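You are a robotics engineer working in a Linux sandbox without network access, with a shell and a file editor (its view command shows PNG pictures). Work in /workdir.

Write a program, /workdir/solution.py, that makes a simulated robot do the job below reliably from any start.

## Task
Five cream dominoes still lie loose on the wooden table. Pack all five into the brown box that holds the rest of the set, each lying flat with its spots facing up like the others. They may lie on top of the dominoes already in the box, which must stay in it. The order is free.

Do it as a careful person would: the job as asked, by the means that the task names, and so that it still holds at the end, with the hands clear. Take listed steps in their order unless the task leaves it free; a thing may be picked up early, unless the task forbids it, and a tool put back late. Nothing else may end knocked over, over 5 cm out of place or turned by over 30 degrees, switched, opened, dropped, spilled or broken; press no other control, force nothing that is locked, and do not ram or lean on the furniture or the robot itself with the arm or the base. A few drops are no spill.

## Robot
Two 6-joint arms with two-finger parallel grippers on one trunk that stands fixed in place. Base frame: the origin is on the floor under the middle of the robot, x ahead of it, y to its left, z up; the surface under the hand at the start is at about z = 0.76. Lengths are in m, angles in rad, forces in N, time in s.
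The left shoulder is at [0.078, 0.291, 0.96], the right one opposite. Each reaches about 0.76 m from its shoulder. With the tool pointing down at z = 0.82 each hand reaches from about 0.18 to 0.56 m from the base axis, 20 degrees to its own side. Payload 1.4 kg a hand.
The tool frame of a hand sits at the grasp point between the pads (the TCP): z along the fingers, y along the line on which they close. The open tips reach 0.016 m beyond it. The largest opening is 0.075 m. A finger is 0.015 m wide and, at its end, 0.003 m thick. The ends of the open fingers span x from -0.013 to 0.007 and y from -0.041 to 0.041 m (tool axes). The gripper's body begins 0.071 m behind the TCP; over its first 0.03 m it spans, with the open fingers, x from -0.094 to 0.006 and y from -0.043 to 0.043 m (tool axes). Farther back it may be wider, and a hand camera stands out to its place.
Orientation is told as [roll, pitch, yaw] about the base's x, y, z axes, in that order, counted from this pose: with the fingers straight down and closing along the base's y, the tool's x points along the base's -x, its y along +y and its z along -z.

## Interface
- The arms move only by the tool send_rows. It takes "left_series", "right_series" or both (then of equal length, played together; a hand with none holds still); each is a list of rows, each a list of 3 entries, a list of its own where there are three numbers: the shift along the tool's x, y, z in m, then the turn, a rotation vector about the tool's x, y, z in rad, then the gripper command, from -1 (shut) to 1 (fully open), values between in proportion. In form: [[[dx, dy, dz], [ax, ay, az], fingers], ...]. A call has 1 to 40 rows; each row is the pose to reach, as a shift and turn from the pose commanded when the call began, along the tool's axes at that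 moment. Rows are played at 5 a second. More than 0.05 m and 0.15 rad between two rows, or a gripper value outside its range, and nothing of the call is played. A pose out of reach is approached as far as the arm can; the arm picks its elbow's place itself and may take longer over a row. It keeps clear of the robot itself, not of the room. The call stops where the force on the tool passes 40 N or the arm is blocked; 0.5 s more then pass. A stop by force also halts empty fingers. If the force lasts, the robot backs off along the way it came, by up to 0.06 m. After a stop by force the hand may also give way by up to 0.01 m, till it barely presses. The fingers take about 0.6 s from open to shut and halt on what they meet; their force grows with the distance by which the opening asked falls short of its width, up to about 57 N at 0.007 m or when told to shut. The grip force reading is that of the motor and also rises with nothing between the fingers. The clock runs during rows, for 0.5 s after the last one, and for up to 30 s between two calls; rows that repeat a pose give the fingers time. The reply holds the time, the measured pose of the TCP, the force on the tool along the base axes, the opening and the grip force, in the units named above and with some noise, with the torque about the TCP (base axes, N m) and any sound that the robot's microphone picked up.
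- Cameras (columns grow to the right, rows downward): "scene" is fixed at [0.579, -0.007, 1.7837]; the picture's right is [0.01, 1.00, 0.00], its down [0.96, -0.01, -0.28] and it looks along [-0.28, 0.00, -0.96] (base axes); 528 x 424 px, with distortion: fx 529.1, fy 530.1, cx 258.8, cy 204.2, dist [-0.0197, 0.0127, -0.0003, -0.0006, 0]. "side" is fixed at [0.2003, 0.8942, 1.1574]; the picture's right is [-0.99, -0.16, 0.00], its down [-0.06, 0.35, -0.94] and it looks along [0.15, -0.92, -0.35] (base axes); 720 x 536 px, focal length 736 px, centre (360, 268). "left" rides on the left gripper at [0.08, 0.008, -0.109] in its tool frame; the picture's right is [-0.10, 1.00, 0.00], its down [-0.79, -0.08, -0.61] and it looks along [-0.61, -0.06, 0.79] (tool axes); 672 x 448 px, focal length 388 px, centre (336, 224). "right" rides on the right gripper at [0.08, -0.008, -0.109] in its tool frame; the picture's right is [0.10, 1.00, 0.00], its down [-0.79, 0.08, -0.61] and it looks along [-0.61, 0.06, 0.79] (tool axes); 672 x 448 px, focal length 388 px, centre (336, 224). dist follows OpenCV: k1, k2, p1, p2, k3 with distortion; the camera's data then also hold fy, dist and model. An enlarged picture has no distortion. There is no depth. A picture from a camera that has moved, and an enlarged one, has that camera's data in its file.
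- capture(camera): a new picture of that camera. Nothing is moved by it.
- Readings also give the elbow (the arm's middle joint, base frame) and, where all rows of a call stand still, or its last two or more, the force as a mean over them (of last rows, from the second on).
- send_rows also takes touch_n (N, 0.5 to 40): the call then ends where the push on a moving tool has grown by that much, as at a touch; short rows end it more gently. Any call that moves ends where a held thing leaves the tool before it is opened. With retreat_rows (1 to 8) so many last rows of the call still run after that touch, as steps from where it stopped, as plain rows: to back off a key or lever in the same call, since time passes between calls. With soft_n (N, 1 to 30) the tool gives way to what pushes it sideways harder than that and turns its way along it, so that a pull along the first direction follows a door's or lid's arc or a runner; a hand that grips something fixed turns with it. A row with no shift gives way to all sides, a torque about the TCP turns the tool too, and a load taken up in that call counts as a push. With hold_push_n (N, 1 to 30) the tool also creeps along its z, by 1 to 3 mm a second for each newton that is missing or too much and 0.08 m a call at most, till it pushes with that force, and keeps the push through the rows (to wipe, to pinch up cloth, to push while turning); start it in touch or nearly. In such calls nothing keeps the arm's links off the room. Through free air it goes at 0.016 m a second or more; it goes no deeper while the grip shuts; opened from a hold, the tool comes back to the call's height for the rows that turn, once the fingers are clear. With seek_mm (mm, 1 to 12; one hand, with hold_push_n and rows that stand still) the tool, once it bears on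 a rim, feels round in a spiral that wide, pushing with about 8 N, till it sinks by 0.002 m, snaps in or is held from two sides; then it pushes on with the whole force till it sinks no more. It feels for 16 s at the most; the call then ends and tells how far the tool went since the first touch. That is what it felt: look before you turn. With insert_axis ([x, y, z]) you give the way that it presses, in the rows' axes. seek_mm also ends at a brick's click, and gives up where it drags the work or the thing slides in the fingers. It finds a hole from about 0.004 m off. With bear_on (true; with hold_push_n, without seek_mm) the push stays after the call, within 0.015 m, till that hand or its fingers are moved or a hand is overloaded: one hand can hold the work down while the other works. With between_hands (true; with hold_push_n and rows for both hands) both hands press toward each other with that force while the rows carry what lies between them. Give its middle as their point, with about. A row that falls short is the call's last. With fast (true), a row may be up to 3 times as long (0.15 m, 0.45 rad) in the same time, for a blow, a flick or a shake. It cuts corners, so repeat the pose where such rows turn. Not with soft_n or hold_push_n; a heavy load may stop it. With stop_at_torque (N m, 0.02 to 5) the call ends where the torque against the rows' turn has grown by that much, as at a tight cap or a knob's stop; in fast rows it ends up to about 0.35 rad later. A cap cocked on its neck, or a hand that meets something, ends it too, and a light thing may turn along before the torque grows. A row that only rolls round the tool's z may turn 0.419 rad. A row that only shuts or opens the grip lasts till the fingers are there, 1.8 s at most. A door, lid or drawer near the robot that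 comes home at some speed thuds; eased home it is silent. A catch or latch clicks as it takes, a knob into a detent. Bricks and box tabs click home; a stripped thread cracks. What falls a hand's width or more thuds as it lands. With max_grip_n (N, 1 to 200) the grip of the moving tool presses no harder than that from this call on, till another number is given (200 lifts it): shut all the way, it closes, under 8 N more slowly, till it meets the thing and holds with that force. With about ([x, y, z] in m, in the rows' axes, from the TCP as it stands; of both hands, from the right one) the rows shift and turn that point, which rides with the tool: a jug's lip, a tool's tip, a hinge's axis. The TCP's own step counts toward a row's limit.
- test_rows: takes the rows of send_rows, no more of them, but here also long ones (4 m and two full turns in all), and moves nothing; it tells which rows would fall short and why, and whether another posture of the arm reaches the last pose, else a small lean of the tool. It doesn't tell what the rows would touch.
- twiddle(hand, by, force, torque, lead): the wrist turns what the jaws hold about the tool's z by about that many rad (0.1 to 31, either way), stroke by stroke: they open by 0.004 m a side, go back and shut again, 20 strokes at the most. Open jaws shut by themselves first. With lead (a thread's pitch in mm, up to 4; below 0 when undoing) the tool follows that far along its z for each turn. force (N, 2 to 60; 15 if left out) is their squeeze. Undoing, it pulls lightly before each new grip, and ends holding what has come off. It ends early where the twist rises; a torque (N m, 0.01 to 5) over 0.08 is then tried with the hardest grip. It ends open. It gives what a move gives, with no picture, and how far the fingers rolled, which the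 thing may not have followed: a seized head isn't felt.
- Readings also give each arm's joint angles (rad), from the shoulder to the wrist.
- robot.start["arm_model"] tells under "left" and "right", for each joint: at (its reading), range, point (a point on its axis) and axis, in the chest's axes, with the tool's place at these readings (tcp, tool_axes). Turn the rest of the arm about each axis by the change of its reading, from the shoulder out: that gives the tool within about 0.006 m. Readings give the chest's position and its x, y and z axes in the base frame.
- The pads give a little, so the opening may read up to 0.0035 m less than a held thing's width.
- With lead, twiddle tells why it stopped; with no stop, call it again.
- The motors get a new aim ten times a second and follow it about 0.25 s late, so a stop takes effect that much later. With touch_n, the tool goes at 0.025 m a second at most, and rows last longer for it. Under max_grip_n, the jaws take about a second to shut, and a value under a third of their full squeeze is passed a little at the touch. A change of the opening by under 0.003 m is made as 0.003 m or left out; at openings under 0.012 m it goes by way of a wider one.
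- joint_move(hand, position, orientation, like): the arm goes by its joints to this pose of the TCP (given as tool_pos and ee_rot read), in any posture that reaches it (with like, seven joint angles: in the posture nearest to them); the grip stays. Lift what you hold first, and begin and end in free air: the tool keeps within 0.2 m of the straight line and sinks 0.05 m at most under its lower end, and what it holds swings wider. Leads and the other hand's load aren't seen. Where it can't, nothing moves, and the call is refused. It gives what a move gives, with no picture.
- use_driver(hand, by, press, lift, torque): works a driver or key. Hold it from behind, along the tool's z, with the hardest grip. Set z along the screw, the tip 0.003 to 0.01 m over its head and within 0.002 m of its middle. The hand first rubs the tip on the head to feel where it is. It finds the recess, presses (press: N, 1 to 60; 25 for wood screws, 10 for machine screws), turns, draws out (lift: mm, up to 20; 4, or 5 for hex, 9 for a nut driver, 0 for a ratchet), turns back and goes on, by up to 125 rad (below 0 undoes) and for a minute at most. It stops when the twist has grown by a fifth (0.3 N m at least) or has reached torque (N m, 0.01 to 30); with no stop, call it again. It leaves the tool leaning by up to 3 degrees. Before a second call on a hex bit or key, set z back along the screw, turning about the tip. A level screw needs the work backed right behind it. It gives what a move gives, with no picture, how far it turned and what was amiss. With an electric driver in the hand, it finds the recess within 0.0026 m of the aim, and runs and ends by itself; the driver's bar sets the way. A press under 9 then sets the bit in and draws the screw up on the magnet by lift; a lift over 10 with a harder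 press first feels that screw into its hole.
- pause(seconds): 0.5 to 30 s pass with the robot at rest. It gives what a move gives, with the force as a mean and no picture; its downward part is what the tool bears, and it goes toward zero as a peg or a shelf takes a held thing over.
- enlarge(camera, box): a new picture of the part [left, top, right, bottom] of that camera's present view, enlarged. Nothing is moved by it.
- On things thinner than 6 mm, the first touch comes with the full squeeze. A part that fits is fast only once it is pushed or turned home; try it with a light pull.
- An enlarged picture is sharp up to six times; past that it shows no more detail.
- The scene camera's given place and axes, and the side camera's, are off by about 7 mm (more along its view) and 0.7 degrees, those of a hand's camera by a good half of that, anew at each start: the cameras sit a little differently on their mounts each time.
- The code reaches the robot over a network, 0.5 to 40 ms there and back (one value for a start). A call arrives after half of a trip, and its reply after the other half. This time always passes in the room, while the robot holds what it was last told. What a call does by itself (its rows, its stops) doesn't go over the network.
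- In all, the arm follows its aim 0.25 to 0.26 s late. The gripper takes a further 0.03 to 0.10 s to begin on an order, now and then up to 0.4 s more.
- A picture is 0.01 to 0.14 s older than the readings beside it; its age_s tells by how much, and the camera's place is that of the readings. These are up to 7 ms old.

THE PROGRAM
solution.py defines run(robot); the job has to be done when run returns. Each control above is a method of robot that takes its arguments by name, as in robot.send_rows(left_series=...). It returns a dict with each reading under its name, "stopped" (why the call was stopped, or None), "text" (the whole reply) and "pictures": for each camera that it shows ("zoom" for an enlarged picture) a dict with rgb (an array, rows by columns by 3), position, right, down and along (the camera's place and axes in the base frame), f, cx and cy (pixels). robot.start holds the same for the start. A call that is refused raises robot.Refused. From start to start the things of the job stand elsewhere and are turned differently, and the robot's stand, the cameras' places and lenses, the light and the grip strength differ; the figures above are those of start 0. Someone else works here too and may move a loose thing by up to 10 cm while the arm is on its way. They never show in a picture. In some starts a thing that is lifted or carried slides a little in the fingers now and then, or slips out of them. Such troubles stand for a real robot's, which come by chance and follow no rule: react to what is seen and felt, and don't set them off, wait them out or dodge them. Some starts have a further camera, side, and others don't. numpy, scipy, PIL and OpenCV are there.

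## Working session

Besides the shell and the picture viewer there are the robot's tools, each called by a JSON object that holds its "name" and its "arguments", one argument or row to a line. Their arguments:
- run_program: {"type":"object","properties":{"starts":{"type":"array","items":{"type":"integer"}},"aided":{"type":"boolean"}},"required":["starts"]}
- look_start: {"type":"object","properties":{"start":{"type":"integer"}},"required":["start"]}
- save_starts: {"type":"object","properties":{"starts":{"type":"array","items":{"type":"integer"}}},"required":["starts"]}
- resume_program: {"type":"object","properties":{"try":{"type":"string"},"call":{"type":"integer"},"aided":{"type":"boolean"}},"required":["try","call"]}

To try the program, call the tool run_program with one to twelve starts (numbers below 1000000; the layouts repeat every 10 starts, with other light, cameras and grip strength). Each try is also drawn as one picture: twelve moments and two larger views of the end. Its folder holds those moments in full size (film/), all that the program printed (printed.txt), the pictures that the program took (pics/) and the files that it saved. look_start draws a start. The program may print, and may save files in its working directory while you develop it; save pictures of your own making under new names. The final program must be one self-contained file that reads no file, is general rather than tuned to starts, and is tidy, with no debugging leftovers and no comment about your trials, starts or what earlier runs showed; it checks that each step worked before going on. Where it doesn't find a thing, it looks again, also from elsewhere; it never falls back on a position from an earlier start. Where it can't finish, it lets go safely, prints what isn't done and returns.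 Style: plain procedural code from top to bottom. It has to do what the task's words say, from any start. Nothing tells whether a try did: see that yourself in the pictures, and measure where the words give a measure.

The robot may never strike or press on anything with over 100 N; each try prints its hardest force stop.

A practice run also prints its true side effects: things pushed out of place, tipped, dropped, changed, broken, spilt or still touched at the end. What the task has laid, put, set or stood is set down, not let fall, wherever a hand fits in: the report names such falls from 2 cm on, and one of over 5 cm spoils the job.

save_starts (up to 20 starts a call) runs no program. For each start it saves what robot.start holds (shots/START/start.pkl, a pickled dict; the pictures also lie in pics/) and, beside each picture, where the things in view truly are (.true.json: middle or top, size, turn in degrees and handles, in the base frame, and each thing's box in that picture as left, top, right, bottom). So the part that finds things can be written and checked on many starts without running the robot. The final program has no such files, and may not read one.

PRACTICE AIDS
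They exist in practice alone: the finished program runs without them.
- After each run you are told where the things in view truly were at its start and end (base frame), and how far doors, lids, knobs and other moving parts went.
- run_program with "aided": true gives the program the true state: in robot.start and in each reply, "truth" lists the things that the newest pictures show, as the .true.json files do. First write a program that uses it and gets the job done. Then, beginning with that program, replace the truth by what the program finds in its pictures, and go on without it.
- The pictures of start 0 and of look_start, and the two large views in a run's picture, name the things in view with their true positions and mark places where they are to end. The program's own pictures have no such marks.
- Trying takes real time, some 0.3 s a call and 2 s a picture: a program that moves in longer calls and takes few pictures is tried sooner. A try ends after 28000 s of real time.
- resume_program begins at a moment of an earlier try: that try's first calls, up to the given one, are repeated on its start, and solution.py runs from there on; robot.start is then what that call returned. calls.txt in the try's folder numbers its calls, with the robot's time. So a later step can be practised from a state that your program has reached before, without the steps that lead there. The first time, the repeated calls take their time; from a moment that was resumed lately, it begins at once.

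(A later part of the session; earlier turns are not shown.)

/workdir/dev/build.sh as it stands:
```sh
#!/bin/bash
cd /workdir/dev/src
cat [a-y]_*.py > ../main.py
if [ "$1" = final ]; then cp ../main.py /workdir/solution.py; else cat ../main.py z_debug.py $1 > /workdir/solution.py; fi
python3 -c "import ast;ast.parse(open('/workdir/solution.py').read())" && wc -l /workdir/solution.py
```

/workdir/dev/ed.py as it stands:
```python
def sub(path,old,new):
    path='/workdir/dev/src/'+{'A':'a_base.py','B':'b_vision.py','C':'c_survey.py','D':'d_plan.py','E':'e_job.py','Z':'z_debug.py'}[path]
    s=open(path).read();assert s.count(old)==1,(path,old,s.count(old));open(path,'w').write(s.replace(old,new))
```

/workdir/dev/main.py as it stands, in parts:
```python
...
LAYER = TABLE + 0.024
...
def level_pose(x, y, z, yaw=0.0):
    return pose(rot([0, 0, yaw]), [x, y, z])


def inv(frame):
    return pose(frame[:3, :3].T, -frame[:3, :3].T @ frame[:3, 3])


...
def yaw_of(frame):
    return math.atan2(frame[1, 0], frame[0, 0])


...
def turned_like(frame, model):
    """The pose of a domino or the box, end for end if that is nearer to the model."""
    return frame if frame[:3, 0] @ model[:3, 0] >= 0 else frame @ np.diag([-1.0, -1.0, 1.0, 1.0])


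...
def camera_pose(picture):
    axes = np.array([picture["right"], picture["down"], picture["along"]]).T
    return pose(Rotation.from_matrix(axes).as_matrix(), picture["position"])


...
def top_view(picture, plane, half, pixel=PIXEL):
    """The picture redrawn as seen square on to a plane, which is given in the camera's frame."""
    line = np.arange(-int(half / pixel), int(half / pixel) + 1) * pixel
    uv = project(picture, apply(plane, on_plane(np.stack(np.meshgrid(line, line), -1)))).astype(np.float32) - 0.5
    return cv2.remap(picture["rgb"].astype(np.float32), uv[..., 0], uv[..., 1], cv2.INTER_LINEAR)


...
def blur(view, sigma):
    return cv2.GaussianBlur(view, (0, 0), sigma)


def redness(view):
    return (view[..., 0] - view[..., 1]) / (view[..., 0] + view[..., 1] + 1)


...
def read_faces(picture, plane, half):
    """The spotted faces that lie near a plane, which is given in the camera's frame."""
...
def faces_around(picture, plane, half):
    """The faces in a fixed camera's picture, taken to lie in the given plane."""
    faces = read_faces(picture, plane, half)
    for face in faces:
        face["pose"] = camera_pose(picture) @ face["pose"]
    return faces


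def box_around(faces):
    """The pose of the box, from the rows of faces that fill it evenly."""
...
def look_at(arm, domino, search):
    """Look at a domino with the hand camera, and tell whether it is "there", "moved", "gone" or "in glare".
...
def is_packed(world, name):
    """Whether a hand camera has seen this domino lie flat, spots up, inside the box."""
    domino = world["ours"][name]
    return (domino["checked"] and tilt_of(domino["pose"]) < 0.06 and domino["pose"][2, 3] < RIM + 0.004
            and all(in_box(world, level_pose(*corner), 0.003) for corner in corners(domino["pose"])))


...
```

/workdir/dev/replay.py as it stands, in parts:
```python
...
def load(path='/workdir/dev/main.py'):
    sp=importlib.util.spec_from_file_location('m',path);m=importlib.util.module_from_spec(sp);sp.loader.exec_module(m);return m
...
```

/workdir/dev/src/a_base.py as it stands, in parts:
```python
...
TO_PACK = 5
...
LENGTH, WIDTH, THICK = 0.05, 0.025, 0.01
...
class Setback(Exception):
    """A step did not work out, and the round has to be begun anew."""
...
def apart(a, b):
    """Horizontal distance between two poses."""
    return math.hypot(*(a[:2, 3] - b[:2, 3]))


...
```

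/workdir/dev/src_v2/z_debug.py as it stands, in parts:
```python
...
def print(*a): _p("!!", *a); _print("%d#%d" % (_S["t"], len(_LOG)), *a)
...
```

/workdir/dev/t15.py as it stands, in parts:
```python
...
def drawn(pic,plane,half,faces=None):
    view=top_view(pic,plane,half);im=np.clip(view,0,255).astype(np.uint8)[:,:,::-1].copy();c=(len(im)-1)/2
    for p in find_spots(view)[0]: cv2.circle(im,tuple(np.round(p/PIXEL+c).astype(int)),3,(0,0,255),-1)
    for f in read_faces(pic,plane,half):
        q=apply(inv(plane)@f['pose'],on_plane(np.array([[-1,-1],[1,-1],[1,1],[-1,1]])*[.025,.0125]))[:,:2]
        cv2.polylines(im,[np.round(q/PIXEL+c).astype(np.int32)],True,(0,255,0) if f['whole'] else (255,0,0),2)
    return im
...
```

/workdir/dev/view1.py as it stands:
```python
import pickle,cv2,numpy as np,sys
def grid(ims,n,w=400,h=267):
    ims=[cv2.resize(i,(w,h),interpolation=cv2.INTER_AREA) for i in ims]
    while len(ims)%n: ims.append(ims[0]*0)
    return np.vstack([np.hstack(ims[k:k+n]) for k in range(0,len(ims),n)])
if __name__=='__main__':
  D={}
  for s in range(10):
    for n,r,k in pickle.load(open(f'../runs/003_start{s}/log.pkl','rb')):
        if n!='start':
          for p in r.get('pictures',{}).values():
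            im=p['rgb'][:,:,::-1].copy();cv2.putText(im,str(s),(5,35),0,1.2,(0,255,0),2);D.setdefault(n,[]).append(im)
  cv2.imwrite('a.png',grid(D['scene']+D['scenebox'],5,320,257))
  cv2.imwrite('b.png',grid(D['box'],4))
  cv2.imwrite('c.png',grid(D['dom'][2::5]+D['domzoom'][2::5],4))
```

View /workdir/dev/a.png

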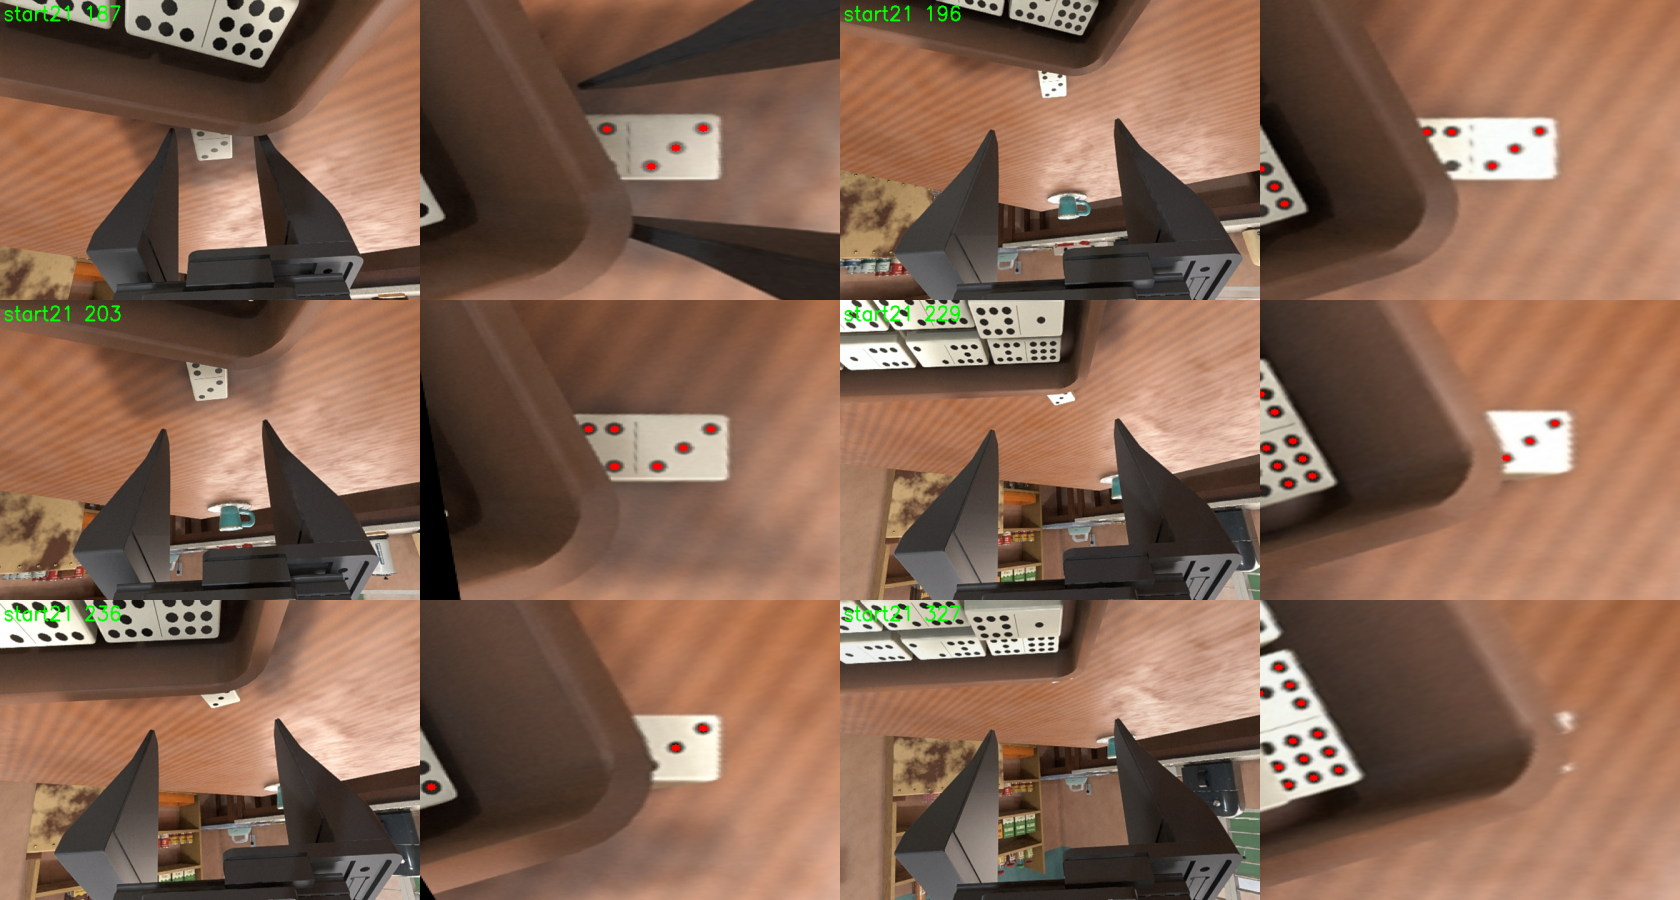

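```bash
cd /workdir/dev && cat > e2.py <<'E'
from ed import sub
sub('C','''whether it is "there", "moved", "gone" or "in glare".''','''whether it is "there", "moved", "gone" or "unclear".''')
sub('C','''        return "in glare" if np.median(top_view(picture, plane, WIDTH / 3).min(2)) > 190 else "gone"
''','''        view = blur(top_view(picture, plane, LENGTH / 2, 0.001)[14:-14], 1.0)
        return "unclear" if ((redness(view) < 0.07) & (view.mean(2) > 90)).mean() > 0.25 else "gone"
''')
sub('E','''        sight = look_at(arm, domino, 0.015)
        if sight in ("moved", "gone"):
            raise Setback(f"the domino has {sight}")
''','''        # One that was missed before, and then found unmoved from above, is only hidden from this camera.
        sight = look_at(arm, domino, 0.015)
        if sight == "moved" or sight == "gone" and not domino.get("missed"):
            domino["missed"] = sight == "gone"
            raise Setback(f"the domino has {sight}")
''')
sub('E','''    """The dominoes that lie loose, or askew in the box."""
    return ([domino for domino in world["loose"]
             if domino["name"] or all(apart(domino["pose"], blank) > 0.01 for blank in world["blanks"])]
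            + [domino for name, domino in world["ours"].items() if domino["checked"] and not is_packed(world, name)])
''','''    """The dominoes that lie loose, or askew in the box. Nameless patches count only while some are missing."""
    named = [domino for domino in world["loose"] if domino["name"]]
    nameless = [domino for domino in world["loose"] if not domino["name"] and len(named) + len(world["ours"]) < TO_PACK
                and all(apart(domino["pose"], blank) > 0.01 for blank in world["blanks"])]
    return named + nameless + [domino for name, domino in world["ours"].items() if domino["checked"] and not is_packed(world, name)]
''')
E
python3 e2.py && ./build.sh
```

```text
1278 /workdir/solution.py
```

{"name": "run_program", "arguments": {
  "starts": [21,29]
}}

```text
start 21: the program ran to its end; ended at 279 s after 183 calls; force stops 0; side effects: none; picture: runs/018_start21/film.png
truly, at the start (base frame, m): double nine domino middle [0.286, -0.291, 0.765], turned 75.0 degrees; domino box top [0.348, 0.048, 0.764], turned 41.0 degrees; nine six domino middle [0.413, -0.304, 0.765], turned 108.0 degrees; six three domino middle [0.6, -0.02, 0.765], turned 161.0 degrees; eight three domino middle [0.41, 0.404, 0.765], turned -59.0 degrees; eight one domino middle [0.331, 0.393, 0.765], turned 144.0 degrees; seven six domino middle [0.301, -0.061, 0.779], turned 41.0 degrees; seven blank domino middle [0.278, -0.035, 0.779], turned 41.0 degrees; double five domino middle [0.256, -0.011, 0.779], turned 41.0 degrees; nine two domino middle [0.3, -0.061, 0.769], turned 41.0 degrees; four two domino middle [0.278, -0.036, 0.769], turned 41.0 degrees; eight five domino middle [0.341, -0.026, 0.779], turned 41.0 degrees; four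 three domino middle [0.318, -0.001, 0.779], turned 41.0 degrees; double one domino middle [0.255, -0.01, 0.769], turned 41.0 degrees; three blank domino middle [0.274, 0.051, 0.769], turned 41.0 degrees; four blank domino middle [0.296, 0.025, 0.779], turned 41.0 degrees
truly, at the end (base frame, m): double nine domino middle [0.334, 0.061, 0.789], turned 41.0 degrees; domino box top [0.348, 0.048, 0.764], turned 41.0 degrees; nine six domino middle [0.255, -0.011, 0.789], turned -139.0 degrees; six three domino middle [0.423, 0.046, 0.789], turned -139.0 degrees; eight three domino middle [0.318, -0.001, 0.789], turned -139.0 degrees; eight one domino middle [0.44, 0.107, 0.789], turned -139.0 degrees
278#183 All five dominoes are packed.

start 29: the program ran to its end; ended at 264 s after 182 calls; force stops 0; side effects: none; picture: runs/018_start29/film.png
truly, at the start (base frame, m): double nine domino middle [0.336, -0.395, 0.765], turned 156.0 degrees; domino box top [0.386, 0.016, 0.764], turned 11.0 degrees; nine six domino middle [0.328, -0.303, 0.765], turned 6.0 degrees; six three domino middle [0.532, -0.18, 0.765], turned -67.0 degrees; eight three domino middle [0.519, 0.2, 0.765], turned -136.0 degrees; eight one domino middle [0.24, 0.226, 0.765], turned -122.0 degrees; double five domino middle [0.277, 0.011, 0.779], turned 11.0 degrees; five one domino middle [0.27, 0.045, 0.769], turned 11.0 degrees; four blank domino middle [0.33, 0.022, 0.779], turned 11.0 degrees; seven blank domino middle [0.284, -0.022, 0.779], turned 11.0 degrees; double one domino middle [0.277, 0.012, 0.769], turned 11.0 degrees; three blank domino middle [0.323, 0.056, 0.769], turned 11.0 degrees; four three domino middle [0.336, -0.012, 0.779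], turned 11.0 degrees; five four domino middle [0.33, 0.022, 0.769], turned 11.0 degrees; four two domino middle [0.284, -0.022, 0.769], turned 11.0 degrees; seven six domino middle [0.291, -0.055, 0.779], turned 11.0 degrees
truly, at the end (base frame, m): double nine domino middle [0.276, 0.017, 0.789], turned -169.0 degrees; domino box top [0.386, 0.016, 0.764], turned 11.0 degrees; nine six domino middle [0.336, -0.012, 0.789], turned 11.0 degrees; six three domino middle [0.395, -0.033, 0.789], turned 11.0 degrees; eight three domino middle [0.385, 0.036, 0.789], turned -169.0 degrees; eight one domino middle [0.29, -0.055, 0.789], turned -169.0 degrees
262#182 All five dominoes are packed.
```

{"name": "run_program", "arguments": {
  "starts": [30,31,32,33,34,35,36,37,38,39]
}}

```text
start 30: the program ran to its end; ended at 306 s after 212 calls; force stops 0; side effects: none; picture: runs/019_start30/film.png
truly, at the start (base frame, m): double nine domino middle [0.292, -0.307, 0.765], turned -77.0 degrees; domino box top [0.369, 0.031, 0.764], turned -80.0 degrees; nine six domino middle [0.521, -0.163, 0.765], turned -122.0 degrees; six three domino middle [0.536, 0.132, 0.765], turned 149.0 degrees; eight three domino middle [0.413, 0.37, 0.765], turned -47.0 degrees; eight one domino middle [0.351, 0.235, 0.765], turned 89.0 degrees; nine seven domino middle [0.337, -0.084, 0.779], turned -80.0 degrees; nine four domino middle [0.371, -0.079, 0.779], turned -80.0 degrees; double seven domino middle [0.337, -0.084, 0.769], turned -80.0 degrees; seven two domino middle [0.328, -0.031, 0.779], turned -80.0 degrees; seven blank domino middle [0.334, 0.134, 0.779], turned -80.0 degrees; eight six domino middle [0.37, -0.079, 0.769], turned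 -80.0 degrees; double five domino middle [0.367, 0.14, 0.779], turned -80.0 degrees; seven six domino middle [0.3, 0.128, 0.779], turned -80.0 degrees; six five domino middle [0.362, -0.025, 0.779], turned -80.0 degrees; four two domino middle [0.334, 0.134, 0.769], turned -80.0 degrees
truly, at the end (base frame, m): double nine domino middle [0.373, -0.08, 0.789], turned 100.0 degrees; domino box top [0.369, 0.031, 0.764], turned -80.0 degrees; nine six domino middle [0.387, 0.034, 0.789], turned -80.0 degrees; six three domino middle [0.342, 0.081, 0.789], turned 99.0 degrees; eight three domino middle [0.369, 0.139, 0.789], turned -80.0 degrees; eight one domino middle [0.329, -0.033, 0.789], turned 100.0 degrees
101#69 Setback: the domino has gone
304#212 All five dominoes are packed.

start 31: the program ran to its end; ended at 280 s after 186 calls; force stops 0; side effects: none; picture: runs/019_start31/film.png
truly, at the start (base frame, m): double nine domino middle [0.286, -0.291, 0.765], turned 75.0 degrees; domino box top [0.348, 0.048, 0.764], turned 41.0 degrees; nine six domino middle [0.413, -0.304, 0.765], turned 108.0 degrees; six three domino middle [0.6, -0.02, 0.765], turned 161.0 degrees; eight three domino middle [0.41, 0.404, 0.765], turned -59.0 degrees; eight one domino middle [0.331, 0.393, 0.765], turned 144.0 degrees; seven six domino middle [0.301, -0.061, 0.779], turned 41.0 degrees; seven blank domino middle [0.278, -0.035, 0.779], turned 41.0 degrees; double five domino middle [0.256, -0.011, 0.779], turned 41.0 degrees; nine two domino middle [0.3, -0.061, 0.769], turned 41.0 degrees; four two domino middle [0.278, -0.036, 0.769], turned 41.0 degrees; eight five domino middle [0.341, -0.026, 0.779], turned 41.0 degrees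; double one domino middle [0.255, -0.01, 0.769], turned 41.0 degrees; four three domino middle [0.318, -0.001, 0.779], turned 41.0 degrees; four blank domino middle [0.296, 0.025, 0.779], turned 41.0 degrees; double four domino middle [0.341, -0.026, 0.769], turned 41.0 degrees
truly, at the end (base frame, m): double nine domino middle [0.334, 0.061, 0.789], turned 41.0 degrees; domino box top [0.348, 0.048, 0.764], turned 41.0 degrees; nine six domino middle [0.255, -0.009, 0.789], turned -139.0 degrees; six three domino middle [0.423, 0.044, 0.789], turned -139.0 degrees; eight three domino middle [0.317, -0.003, 0.789], turned -139.0 degrees; eight one domino middle [0.442, 0.106, 0.789], turned -139.0 degrees
278#186 All five dominoes are packed.

start 32: the program ran to its end; ended at 303 s after 208 calls; force stops 0; side effects: none; picture: runs/019_start32/film.png
truly, at the start (base frame, m): double nine domino middle [0.321, -0.281, 0.765], turned 63.0 degrees; domino box top [0.404, 0.083, 0.764], turned -88.0 degrees; nine six domino middle [0.582, -0.114, 0.765], turned -51.0 degrees; six three domino middle [0.573, 0.089, 0.765], turned -125.0 degrees; eight three domino middle [0.504, 0.277, 0.765], turned -40.0 degrees; eight one domino middle [0.314, 0.431, 0.765], turned -23.0 degrees; nine seven domino middle [0.357, -0.027, 0.779], turned -88.0 degrees; double seven domino middle [0.357, -0.026, 0.769], turned -88.0 degrees; seven six domino middle [0.349, 0.189, 0.779], turned -88.0 degrees; seven two domino middle [0.355, 0.027, 0.779], turned -88.0 degrees; nine four domino middle [0.391, -0.026, 0.779], turned -88.0 degrees; eight five domino middle [0.351, 0.136, 0.779], turned -88.0 degrees; nine eight domino middle [0.355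, 0.028, 0.769], turned -88.0 degrees; nine two domino middle [0.349, 0.189, 0.769], turned -88.0 degrees; seven blank domino middle [0.384, 0.19, 0.779], turned -88.0 degrees; eight six domino middle [0.391, -0.026, 0.769], turned -88.0 degrees
truly, at the end (base frame, m): double nine domino middle [0.389, -0.024, 0.789], turned 92.0 degrees; domino box top [0.404, 0.083, 0.764], turned -88.0 degrees; nine six domino middle [0.389, 0.083, 0.789], turned -88.0 degrees; six three domino middle [0.351, 0.136, 0.789], turned -88.0 degrees; eight three domino middle [0.423, 0.029, 0.789], turned -88.0 degrees; eight one domino middle [0.384, 0.191, 0.789], turned -88.0 degrees; seven six domino middle [0.349, 0.189, 0.779], turned -88.0 degrees; nine two domino middle [0.35, 0.189, 0.769], turned -88.0 degrees; seven blank domino middle [0.384, 0.192, 0.779], turned -88.0 degrees; four two domino middle [0.383, 0.191, 0.769], turned -88.0 degrees
242#163 Setback: the domino has gone
301#208 All five dominoes are packed.

start 33: the program ran to its end; ended at 272 s after 185 calls; force stops 0; side effects: none; picture: runs/019_start33/film.png
truly, at the start (base frame, m): double nine domino middle [0.383, -0.364, 0.765], turned 163.0 degrees; domino box top [0.404, -0.019, 0.764], turned -51.0 degrees; nine six domino middle [0.476, -0.345, 0.765], turned -17.0 degrees; six three domino middle [0.656, -0.008, 0.765], turned -8.0 degrees; eight three domino middle [0.374, 0.312, 0.765], turned 92.0 degrees; eight one domino middle [0.289, 0.297, 0.765], turned 8.0 degrees; double five domino middle [0.349, 0.075, 0.779], turned -51.0 degrees; seven blank domino middle [0.323, 0.054, 0.779], turned -51.0 degrees; double one domino middle [0.349, 0.076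, 0.769], turned -51.0 degrees; five one domino middle [0.375, 0.097, 0.769], turned -51.0 degrees; seven six domino middle [0.296, 0.032, 0.779], turned -51.0 degrees; four two domino middle [0.323, 0.054, 0.769], turned -51.0 degrees; seven two domino middle [0.398, -0.093, 0.779], turned -51.0 degrees; six one domino middle [0.364, -0.051, 0.779], turned -51.0 degrees; nine two domino middle [0.297, 0.033, 0.769], turned -51.0 degrees; four blank domino middle [0.383, 0.034, 0.779], turned -51.0 degrees
truly, at the end (base frame, m): double nine domino middle [0.452, -0.049, 0.789], turned 129.0 degrees; domino box top [0.404, -0.019, 0.764], turned -51.0 degrees; nine six domino middle [0.457, -0.114, 0.789], turned -51.0 degrees; six three domino middle [0.397, -0.035, 0.789], turned -52.0 degrees; eight three domino middle [0.322, 0.055, 0.789], turned -51.0 degrees; eight one domino middle [0.383, 0.035, 0.789], turned -51.0 degrees
271#185 All five dominoes are packed.

start 34: the program ran to its end; ended at 287 s after 212 calls; force stops 0; side effects: none; picture: runs/019_start34/film.png
truly, at the start (base frame, m): double nine domino middle [0.417, -0.194, 0.765], turned -116.0 degrees; domino box top [0.415, 0.048, 0.764], turned 57.0 degrees; nine six domino middle [0.563, -0.281, 0.765], turned 25.0 degrees; six three domino middle [0.65, -0.131, 0.765], turned 174.0 degrees; eight three domino middle [0.453, 0.317, 0.765], turned 119.0 degrees; eight one domino middle [0.352, 0.371, 0.765], turned -113.0 degrees; double six domino middle [0.401, 0.121, 0.769], turned 57.0 degrees; nine one domino middle [0.43, 0.167, 0.769], turned 57.0 degrees; double three domino middle [0.43, 0.103, 0.779], turned 57.0 degrees; nine three domino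 middle [0.372, 0.076, 0.769], turned 57.0 degrees; five three domino middle [0.43, 0.102, 0.769], turned 57.0 degrees; eight blank domino middle [0.459, 0.148, 0.769], turned 57.0 degrees; eight four domino middle [0.401, 0.058, 0.779], turned 57.0 degrees; six five domino middle [0.458, 0.084, 0.779], turned 57.0 degrees; nine four domino middle [0.488, 0.13, 0.779], turned 57.0 degrees; two one domino middle [0.401, 0.057, 0.769], turned 57.0 degrees
truly, at the end (base frame, m): double nine domino middle [0.368, -0.051, 0.789], turned -122.0 degrees; domino box top [0.415, 0.048, 0.764], turned 57.0 degrees; nine six domino middle [0.428, 0.039, 0.789], turned 57.0 degrees; six three domino middle [0.428, -0.026, 0.789], turned -123.0 degrees; eight three domino middle [0.43, 0.102, 0.789], turned -123.0 degrees; eight one domino middle [0.489, 0.13, 0.789], turned -123.0 degrees
285#212 All five dominoes are packed.

start 35: the program ran to its end; ended at 363 s after 250 calls; force stops 0; side effects: none; picture: runs/019_start35/film.png
truly, at the start (base frame, m): double nine domino middle [0.28, -0.122, 0.765], turned -124.0 degrees; domino box top [0.41, 0.077, 0.764], turned -89.0 degrees; nine six domino middle [0.555, -0.192, 0.765], turned 91.0 degrees; six three domino middle [0.563, 0.115, 0.765], turned -150.0 degrees; eight three domino middle [0.33, 0.392, 0.765], turned -17.0 degrees; eight one domino middle [0.338, 0.292, 0.765], turned 98.0 degrees; nine seven domino middle [0.36, -0.032, 0.779], turned -89.0 degrees; nine four domino middle [0.395, -0.032, 0.779], turned -89.0 degrees; double seven domino middle [0.36, -0.031, 0.769], turned -89.0 degrees; eight six domino middle [0.394, -0.032, 0.769], turned -89.0 degrees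; seven two domino middle [0.359, 0.022, 0.779], turned -89.0 degrees; six five domino middle [0.394, 0.023, 0.779], turned -89.0 degrees; nine eight domino middle [0.36, 0.023, 0.769], turned -89.0 degrees; eight blank domino middle [0.429, -0.031, 0.769], turned -89.0 degrees; nine five domino middle [0.394, 0.023, 0.769], turned -89.0 degrees; double three domino middle [0.428, 0.024, 0.779], turned -89.0 degrees
truly, at the end (base frame, m): double nine domino middle [0.396, -0.032, 0.789], turned -89.0 degrees; domino box top [0.41, 0.077, 0.764], turned -89.0 degrees; nine six domino middle [0.362, 0.022, 0.789], turned 91.0 degrees; six three domino middle [0.36, 0.132, 0.789], turned 92.0 degrees; eight three domino middle [0.428, 0.023, 0.789], turned -89.0 degrees; eight one domino middle [0.423, 0.184, 0.789], turned -90.0 degrees
344#202 Setback: the box is not to be seen
344#206 Setback: the box is not to be seen
344#210 Setback: the box is not to be seen
344#214 Setback: the box is not to be seen
344#218 Setback: the box is not to be seen
344#222 Setback: the box is not to be seen
344#226 Setback: the box is not to be seen
344#230 Setback: the box is not to be seen
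344#234 Setback: the box is not to be seen
344#238 Setback: the box is not to be seen
344#242 Setback: the box is not to be seen
344#246 Setback: the box is not to be seen
344#250 Setback: the box is not to be seen
344#250 All five dominoes are packed.

start 36: the program ran to its end; ended at 307 s after 186 calls; force stops 0; side effects: none; picture: runs/019_start36/film.png
truly, at the start (base frame, m): double nine domino middle [0.272, -0.285, 0.765], turned -104.0 degrees; domino box top [0.432, -0.024, 0.764], turned 73.0 degrees; nine six domino middle [0.438, -0.285, 0.765], turned 158.0 degrees; six three domino middle [0.598, -0.09, 0.765], turned 7.0 degrees; eight three domino middle [0.49, 0.248, 0.765], turned 10.0 degrees; eight one domino middle [0.269, 0.323, 0.765], turned 11.0 degrees; nine one domino middle [0.415, 0.094, 0.769], turned 73.0 degrees; double six domino middle [0.399, 0.042, 0.769], turned 73.0 degrees; double three domino middle [0.431, 0.032, 0.779], turned 73.0 degrees; eight blank domino middle [0.447, 0.084, 0.769], turned 73.0 degrees; nine three domino middle [0.383, -0.009, 0.769], turned 73.0 degrees; five three domino middle [0.432, 0.032, 0.769], turned 73.0 degrees; eight four domino middle [0.416, -0.019, 0.779], turned 73.0 degrees; nine four domino middle [0.48, 0.075, 0.779], turned 73.0 degrees; six five domino middle [0.464, 0.023, 0.779], turned 73.0 degrees; two one domino middle [0.416, -0.019, 0.769], turned 73.0 degrees
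truly, at the end (base frame, m): double nine domino middle [0.415, -0.018, 0.789], turned -107.0 degrees; domino box top [0.432, -0.024, 0.764], turned 73.0 degrees; nine six domino middle [0.384, -0.122, 0.789], turned -107.0 degrees; six three domino middle [0.482, -0.038, 0.789], turned 73.0 degrees; eight three domino middle [0.432, -0.084, 0.789], turned -107.0 degrees; eight one domino middle [0.48, 0.074, 0.789], turned -107.0 degrees
59#35 Setback: the domino has gone
306#186 All five dominoes are packed.

start 37: the program ran to its end; ended at 264 s after 187 calls; force stops 0; side effects: none; picture: runs/019_start37/film.png
truly, at the start (base frame, m): double nine domino middle [0.289, -0.164, 0.765], turned -3.0 degrees; domino box top [0.351, 0.069, 0.764], turned -148.0 degrees; nine six domino middle [0.496, -0.177, 0.765], turned 54.0 degrees; six three domino middle [0.593, 0.097, 0.765], turned 131.0 degrees; eight three domino middle [0.367, 0.274, 0.765], turned -2.0 degrees; eight one domino middle [0.384, 0.366, 0.765], turned 155.0 degrees; seven six domino middle [0.415, 0.169, 0.779], turned -148.0 degrees; eight five domino middle [0.37, 0.141, 0.779], turned -148.0 degrees; nine two domino middle [0.416, 0.169, 0.769], turned -148.0 degrees; double four domino middle [0.37, 0.141, 0.769], turned -148.0 degrees; seven blank domino middle [0.434, 0.14, 0.779], turned -148.0 degrees; four three domino middle [0.388, 0.112, 0.779], turned -148.0 degrees; four two domino middle [0.433, 0.141, 0.769], turned -148.0 degrees; six one domino middle [0.324, 0.113, 0.779], turned -148.0 degrees; eight two domino middle [0.388, 0.113, 0.769], turned -148.0 degrees; six blank domino middle [0.324, 0.112, 0.769], turned -148.0 degrees
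truly, at the end (base frame, m): double nine domino middle [0.314, 0.027, 0.789], turned 32.0 degrees; domino box top [0.351, 0.069, 0.764], turned -148.0 degrees; nine six domino middle [0.25, 0.025, 0.789], turned 32.0 degrees; six three domino middle [0.417, 0.169, 0.789], turned -148.0 degrees; eight three domino middle [0.453, 0.111, 0.789], turned 32.0 degrees; eight one domino middle [0.389, 0.11, 0.789], turned -148.0 degrees
263#187 All five dominoes are packed.

start 38: the program ran to its end; ended at 309 s after 194 calls; force stops 0; side effects: none; picture: runs/019_start38/film.png
truly, at the start (base frame, m): double nine domino middle [0.314, -0.221, 0.765], turned -28.0 degrees; domino box top [0.547, 0.048, 0.764], turned 14.0 degrees; nine six domino middle [0.398, -0.294, 0.765], turned -164.0 degrees; six three domino middle [0.568, -0.142, 0.765], turned 169.0 degrees; eight three domino middle [0.478, 0.363, 0.765], turned 102.0 degrees; eight one domino middle [0.322, 0.254, 0.765], turned 124.0 degrees; five one domino middle [0.43, 0.072, 0.769], turned 14.0 degrees; double five domino middle [0.438, 0.039, 0.779], turned 14.0 degrees; three blank domino middle [0.483, 0.086, 0.769], turned 14.0 degrees; double one domino middle [0.438, 0.04, 0.769], turned 14.0 degrees; four blank domino middle [0.49, 0.052, 0.779], turned 14.0 degrees; seven blank domino middle [0.446, 0.007, 0.779], turned 14.0 degrees; four two domino middle [0.446, 0.006, 0.769], turned 14.0 degrees; nine three domino middle [0.535, 0.098, 0.769], turned 14.0 degrees; four three domino middle [0.498, 0.019, 0.779], turned 14.0 degrees; eight four domino middle [0.543, 0.065, 0.779], turned 14.0 degrees
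truly, at the end (base frame, m): double nine domino middle [0.561, -0.002, 0.789], turned 14.0 degrees; domino box top [0.547, 0.048, 0.764], turned 14.0 degrees; nine six domino middle [0.456, -0.026, 0.789], turned -166.0 degrees; six three domino middle [0.498, 0.019, 0.789], turned -167.0 degrees; eight three domino middle [0.544, 0.064, 0.789], turned -167.0 degrees; eight one domino middle [0.437, 0.041, 0.789], turned -166.0 degrees
308#194 All five dominoes are packed.

start 39: the program ran to its end; ended at 259 s after 169 calls; force stops 0; side effects: none; picture: runs/019_start39/film.png
truly, at the start (base frame, m): double nine domino middle [0.336, -0.395, 0.765], turned 156.0 degrees; domino box top [0.386, 0.016, 0.764], turned 11.0 degrees; nine six domino middle [0.328, -0.303, 0.765], turned 6.0 degrees; six three domino middle [0.532, -0.18, 0.765], turned -67.0 degrees; eight three domino middle [0.519, 0.2, 0.765], turned -136.0 degrees; eight one domino middle [0.24, 0.226, 0.765], turned -122.0 degrees; double five domino middle [0.277, 0.011, 0.779], turned 11.0 degrees; five one domino middle [0.27, 0.045, 0.769], turned 11.0 degrees; four blank domino middle [0.33, 0.022, 0.779], turned 11.0 degrees; double one domino middle [0.277, 0.012, 0.769], turned 11.0 degrees; seven blank domino middle [0.284, -0.022, 0.779], turned 11.0 degrees; three blank domino middle [0.323, 0.056, 0.769], turned 11.0 degrees; five four domino middle [0.33, 0.022, 0.769], turned 11.0 degrees; four three domino middle [0.336, -0.012, 0.779], turned 11.0 degrees; four two domino middle [0.284, -0.022, 0.769], turned 11.0 degrees; seven six domino middle [0.291, -0.055, 0.779], turned 11.0 degrees
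truly, at the end (base frame, m): double nine domino middle [0.276, 0.011, 0.789], turned -169.0 degrees; domino box top [0.386, 0.016, 0.764], turned 11.0 degrees; nine six domino middle [0.383, 0.033, 0.789], turned 12.0 degrees; six three domino middle [0.336, -0.011, 0.789], turned 11.0 degrees; eight three domino middle [0.29, -0.053, 0.789], turned -168.0 degrees; eight one domino middle [0.396, -0.034, 0.789], turned -168.0 degrees
257#169 All five dominoes are packed.
```

```bash
cd /workdir/dev && grep -n "survey\|!!" ../runs/019_start35/trace.txt | cut -c1-160 | head -12; python3 - <<'E'
import pickle
from main import *
from t15 import drawn
from view1 import grid
run='019_start35'
st,L=pickle.load(open(f'../runs/{run}/log.pkl','rb'));R=pickle.load(open(f'../runs/{run}/reads.pkl','rb'))
ims=[]
for k,c,plane,half in R:
    if c=='faces_around' and half>0.1 and k<203:
        pic=list(L[k-1][2]['pictures'].values())[0]
        f=read_faces(pic,plane,half);print(k,len(f),sum(x['whole'] for x in f),(camera_pose(pic)@plane)[:3,3].round(3))
        if k==200: ims+= [pic['rgb'][:,:,::-1].copy(),drawn(pic,plane,half)]
cv2.imwrite('a.png',grid(ims,2,600,600))
E
```

```text
3:[ 21.1 #24] survey box (406 70 784.0 y-89 t0.0) faces 14 loose [((9, 6), '(551 -195 770.0 y91 t0.0)'), ((9, 9), '(279 -126 770.0 y-124 t0.0)'), ((6, 3), '(558
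20:[103.5 #62] survey box (405 97 784.0 y-89 t0.0) faces 15 loose [((9, 6), '(551 -195 770.0 y91 t0.0)'), ((9, 9), '(279 -126 770.0 y-124 t0.0)'), ((6, 3), '(55
36:[164.7 #95] survey box (405 97 784.0 y-89 t0.0) faces 15 loose [((9, 6), '(551 -195 770.0 y91 t0.0)'), ((6, 3), '(558 108 770.0 y-150 t0.0)'), ((8, 1), '(336
52:[231.0 #131] survey box (406 70 784.0 y-89 t0.0) faces 15 loose [((9, 6), '(551 -195 770.0 y91 t0.0)'), ((6, 3), '(558 108 770.0 y-150 t0.0)')]
69:[282.1 #163] survey box (406 70 784.0 y-89 t0.0) faces 15 loose [((6, 3), '(558 108 770.0 y-150 t0.0)')]
89:[344.8 #202] !! Setback: the box is not to be seen
90:[344.8 #206] !! Setback: the box is not to be seen
91:[344.8 #210] !! Setback: the box is not to be seen
92:[344.8 #214] !! Setback: the box is not to be seen
93:[344.8 #218] !! Setback: the box is not to be seen
94:[344.8 #222] !! Setback: the box is not to be seen
95:[344.8 #226] !! Setback: the box is not to be seen
18 18 16 [0.396 0.012 0.784]
19 17 15 [0.406 0.07  0.784]
61 16 12 [0.398 0.136 0.784]
95 16 11 [0.398 0.134 0.784]
130 17 14 [0.394 0.13  0.784]
131 17 14 [0.406 0.07  0.784]
161 14 11 [0.396 0.142 0.784]
162 14 11 [0.396 0.142 0.784]
163 17 13 [0.405 0.097 0.784]
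200 13 10 [0.404 0.148 0.784]
201 13 10 [0.404 0.148 0.784]
202 13 10 [0.404 0.148 0.784]
```

View /workdir/dev/a.png

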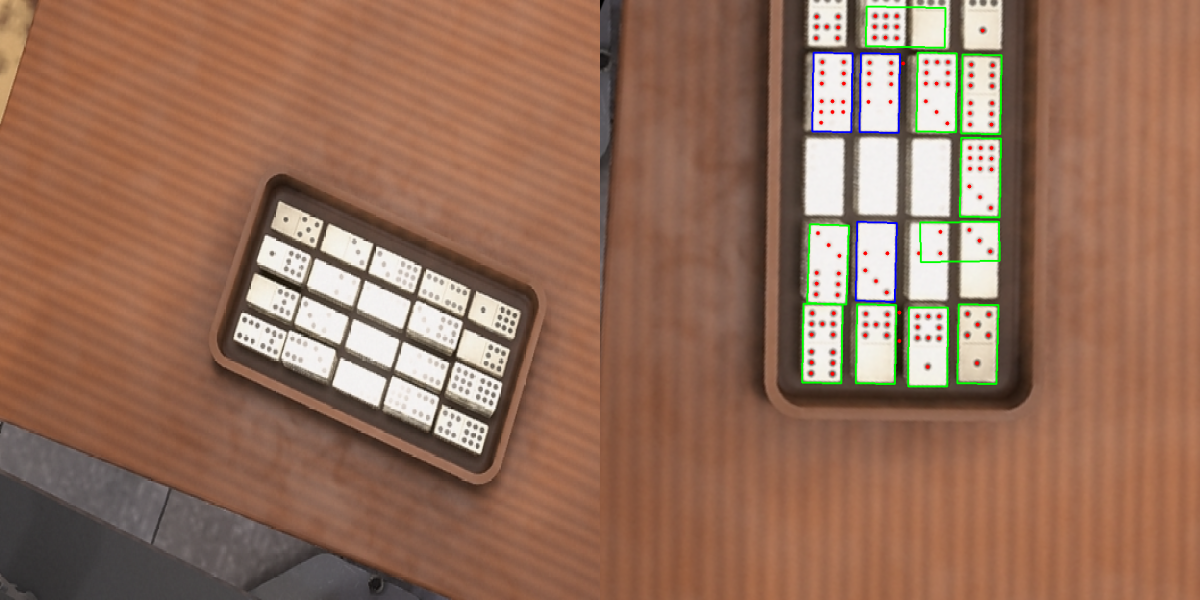

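```bash
cd /workdir/dev && cat > t23.py <<'E'
import pickle,glob,sys
from main import *
FILL=np.array([0.133,0.064])
def box2(picture,faces):
    yaws = np.array([yaw_of(face["pose"]) for face in faces])
    agree = np.abs(np.sin(yaws[:, None] - yaws)) < 0.08
    in_rows = agree[agree.sum(1).argmax()]
    middle = np.median([face["pose"][:2, 3] for face in faces], 0)
    frame = level_pose(*middle, LAYER, np.angle(np.exp(2j * yaws[in_rows]).sum()) / 2)
    view = blur(top_view(picture, inv(camera_pose(picture)) @ frame, 0.26, 0.001), 0.7)
    pale = np.where(redness(view) < 0.07, view.mean(2), 0)
    cream = cv2.morphologyEx(np.float32(pale > 0.6 * np.percentile(pale[210:-210, 210:-210], 85)), cv2.MORPH_CLOSE, np.ones((7,7)))
    cover = cv2.blur(cream, tuple(2 * np.round(FILL / 0.001).astype(int) + 1))
    return frame @ level_pose(*(np.array(cv2.minMaxLoc(blur(cover, 2))[3]) - 260) * 0.001, 0)
for run in sorted(glob.glob('../runs/01[59]_start*')):
    st,L=pickle.load(open(f'{run}/log.pkl','rb'));R=pickle.load(open(f'{run}/reads.pkl','rb'))
    row=[];ref=None
    ks=[r for r in R if r[1]=='faces_around' and r[3]>0.1]
    for k,c,plane,half in ks[:2]+ks[4:7:2]+[r for r in ks if run.endswith('35') and r[0] in(61,161,200)]:
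        pic=list(L[k-1][2]['pictures'].values())[0]
        f=faces_around(pic,plane,half);b=box_around([x for x in f if x['whole']]);b2=box2(pic,f)
        if ref is None: ref=b
        d=inv(ref)@turned_like(b2,ref)
        row.append('%d:(%.0f %.0f %.1f)'%(len(f),*d[:2,3]*1000,math.degrees(yaw_of(d))))
    print(run[-2:],' '.join(row),flush=True)
E
python3 t23.py
```

```text
20 22:(-0 -0 -0.0) 21:(-0 -1 -0.0) 21:(0 0 -0.0) 21:(-0 0 -0.0)
21 19:(0 -0 0.0) 19:(-0 -0 0.0) 19:(0 -0 -0.0) 20:(-0 -0 -0.0)
22 21:(-0 0 0.0) 21:(-0 0 -0.0) 20:(0 -0 0.0)
23 20:(1 -0 -0.0) 20:(0 -0 -0.0) 20:(1 -0 -0.0) 20:(1 -0 -0.0)
24 20:(-1 -0 0.0) 20:(0 -0 -0.0) 20:(0 -0 -0.0)
25 19:(1 0 0.0) 20:(1 -0 0.0) 18:(1 0 0.0) 19:(-0 -0 -0.0)
26 21:(0 -0 0.0) 21:(0 -0 0.0) 21:(-1 -0 0.0) 19:(1 -0 -0.0)
27 20:(-0 -0 0.0) 20:(-0 -1 0.0) 20:(1 -1 0.0) 20:(0 0 0.0)
28 20:(0 -0 -0.0) 19:(-0 -1 0.0) 19:(-1 -0 0.0) 19:(-1 -0 0.0)
29 20:(-0 -1 0.0) 20:(1 -1 -0.0) 20:(0 -0 0.0) 19:(0 -1 0.0)
30 19:(-0 -0 0.0) 17:(0 -0 -0.1) 18:(1 -0 -0.1) 17:(1 0 -0.1)
31 20:(0 -0 -0.0) 20:(1 -0 0.0) 20:(-1 -0 0.0) 20:(0 -0 0.0)
32 22:(1 0 -0.0) 22:(1 0 -0.0) 20:(0 -1 -0.0) 20:(-1 -1 -0.0)
33 20:(1 -0 -0.0) 20:(1 -0 0.0) 20:(1 -0 0.0) 20:(-0 -0 0.0)
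34 19:(-0 -0 0.0) 19:(-0 0 0.0) 19:(-0 0 -0.0) 19:(0 0 -0.0)
35 18:(-0 -0 0.0) 17:(-0 0 -0.0) 17:(-0 0 -0.0) 14:(0 -0 -0.1) 16:(0 -0 -0.0) 14:(0 -0 -0.1) 13:(0 -0 0.1)
36 21:(-0 -1 -0.0) 21:(-1 -1 0.0) 21:(-0 -1 0.0) 20:(-0 -0 0.0)
37 19:(1 -0 0.0) 19:(1 -0 0.0) 19:(1 -0 0.0) 19:(1 -0 0.0)
38 18:(-1 -0 -0.0) 18:(-1 0 -0.0) 18:(-1 0 0.0) 18:(-1 -1 -0.0)
39 20:(-0 -1 0.0) 21:(0 -0 0.0) 18:(0 -0 -0.0) 17:(0 0 0.0)
```

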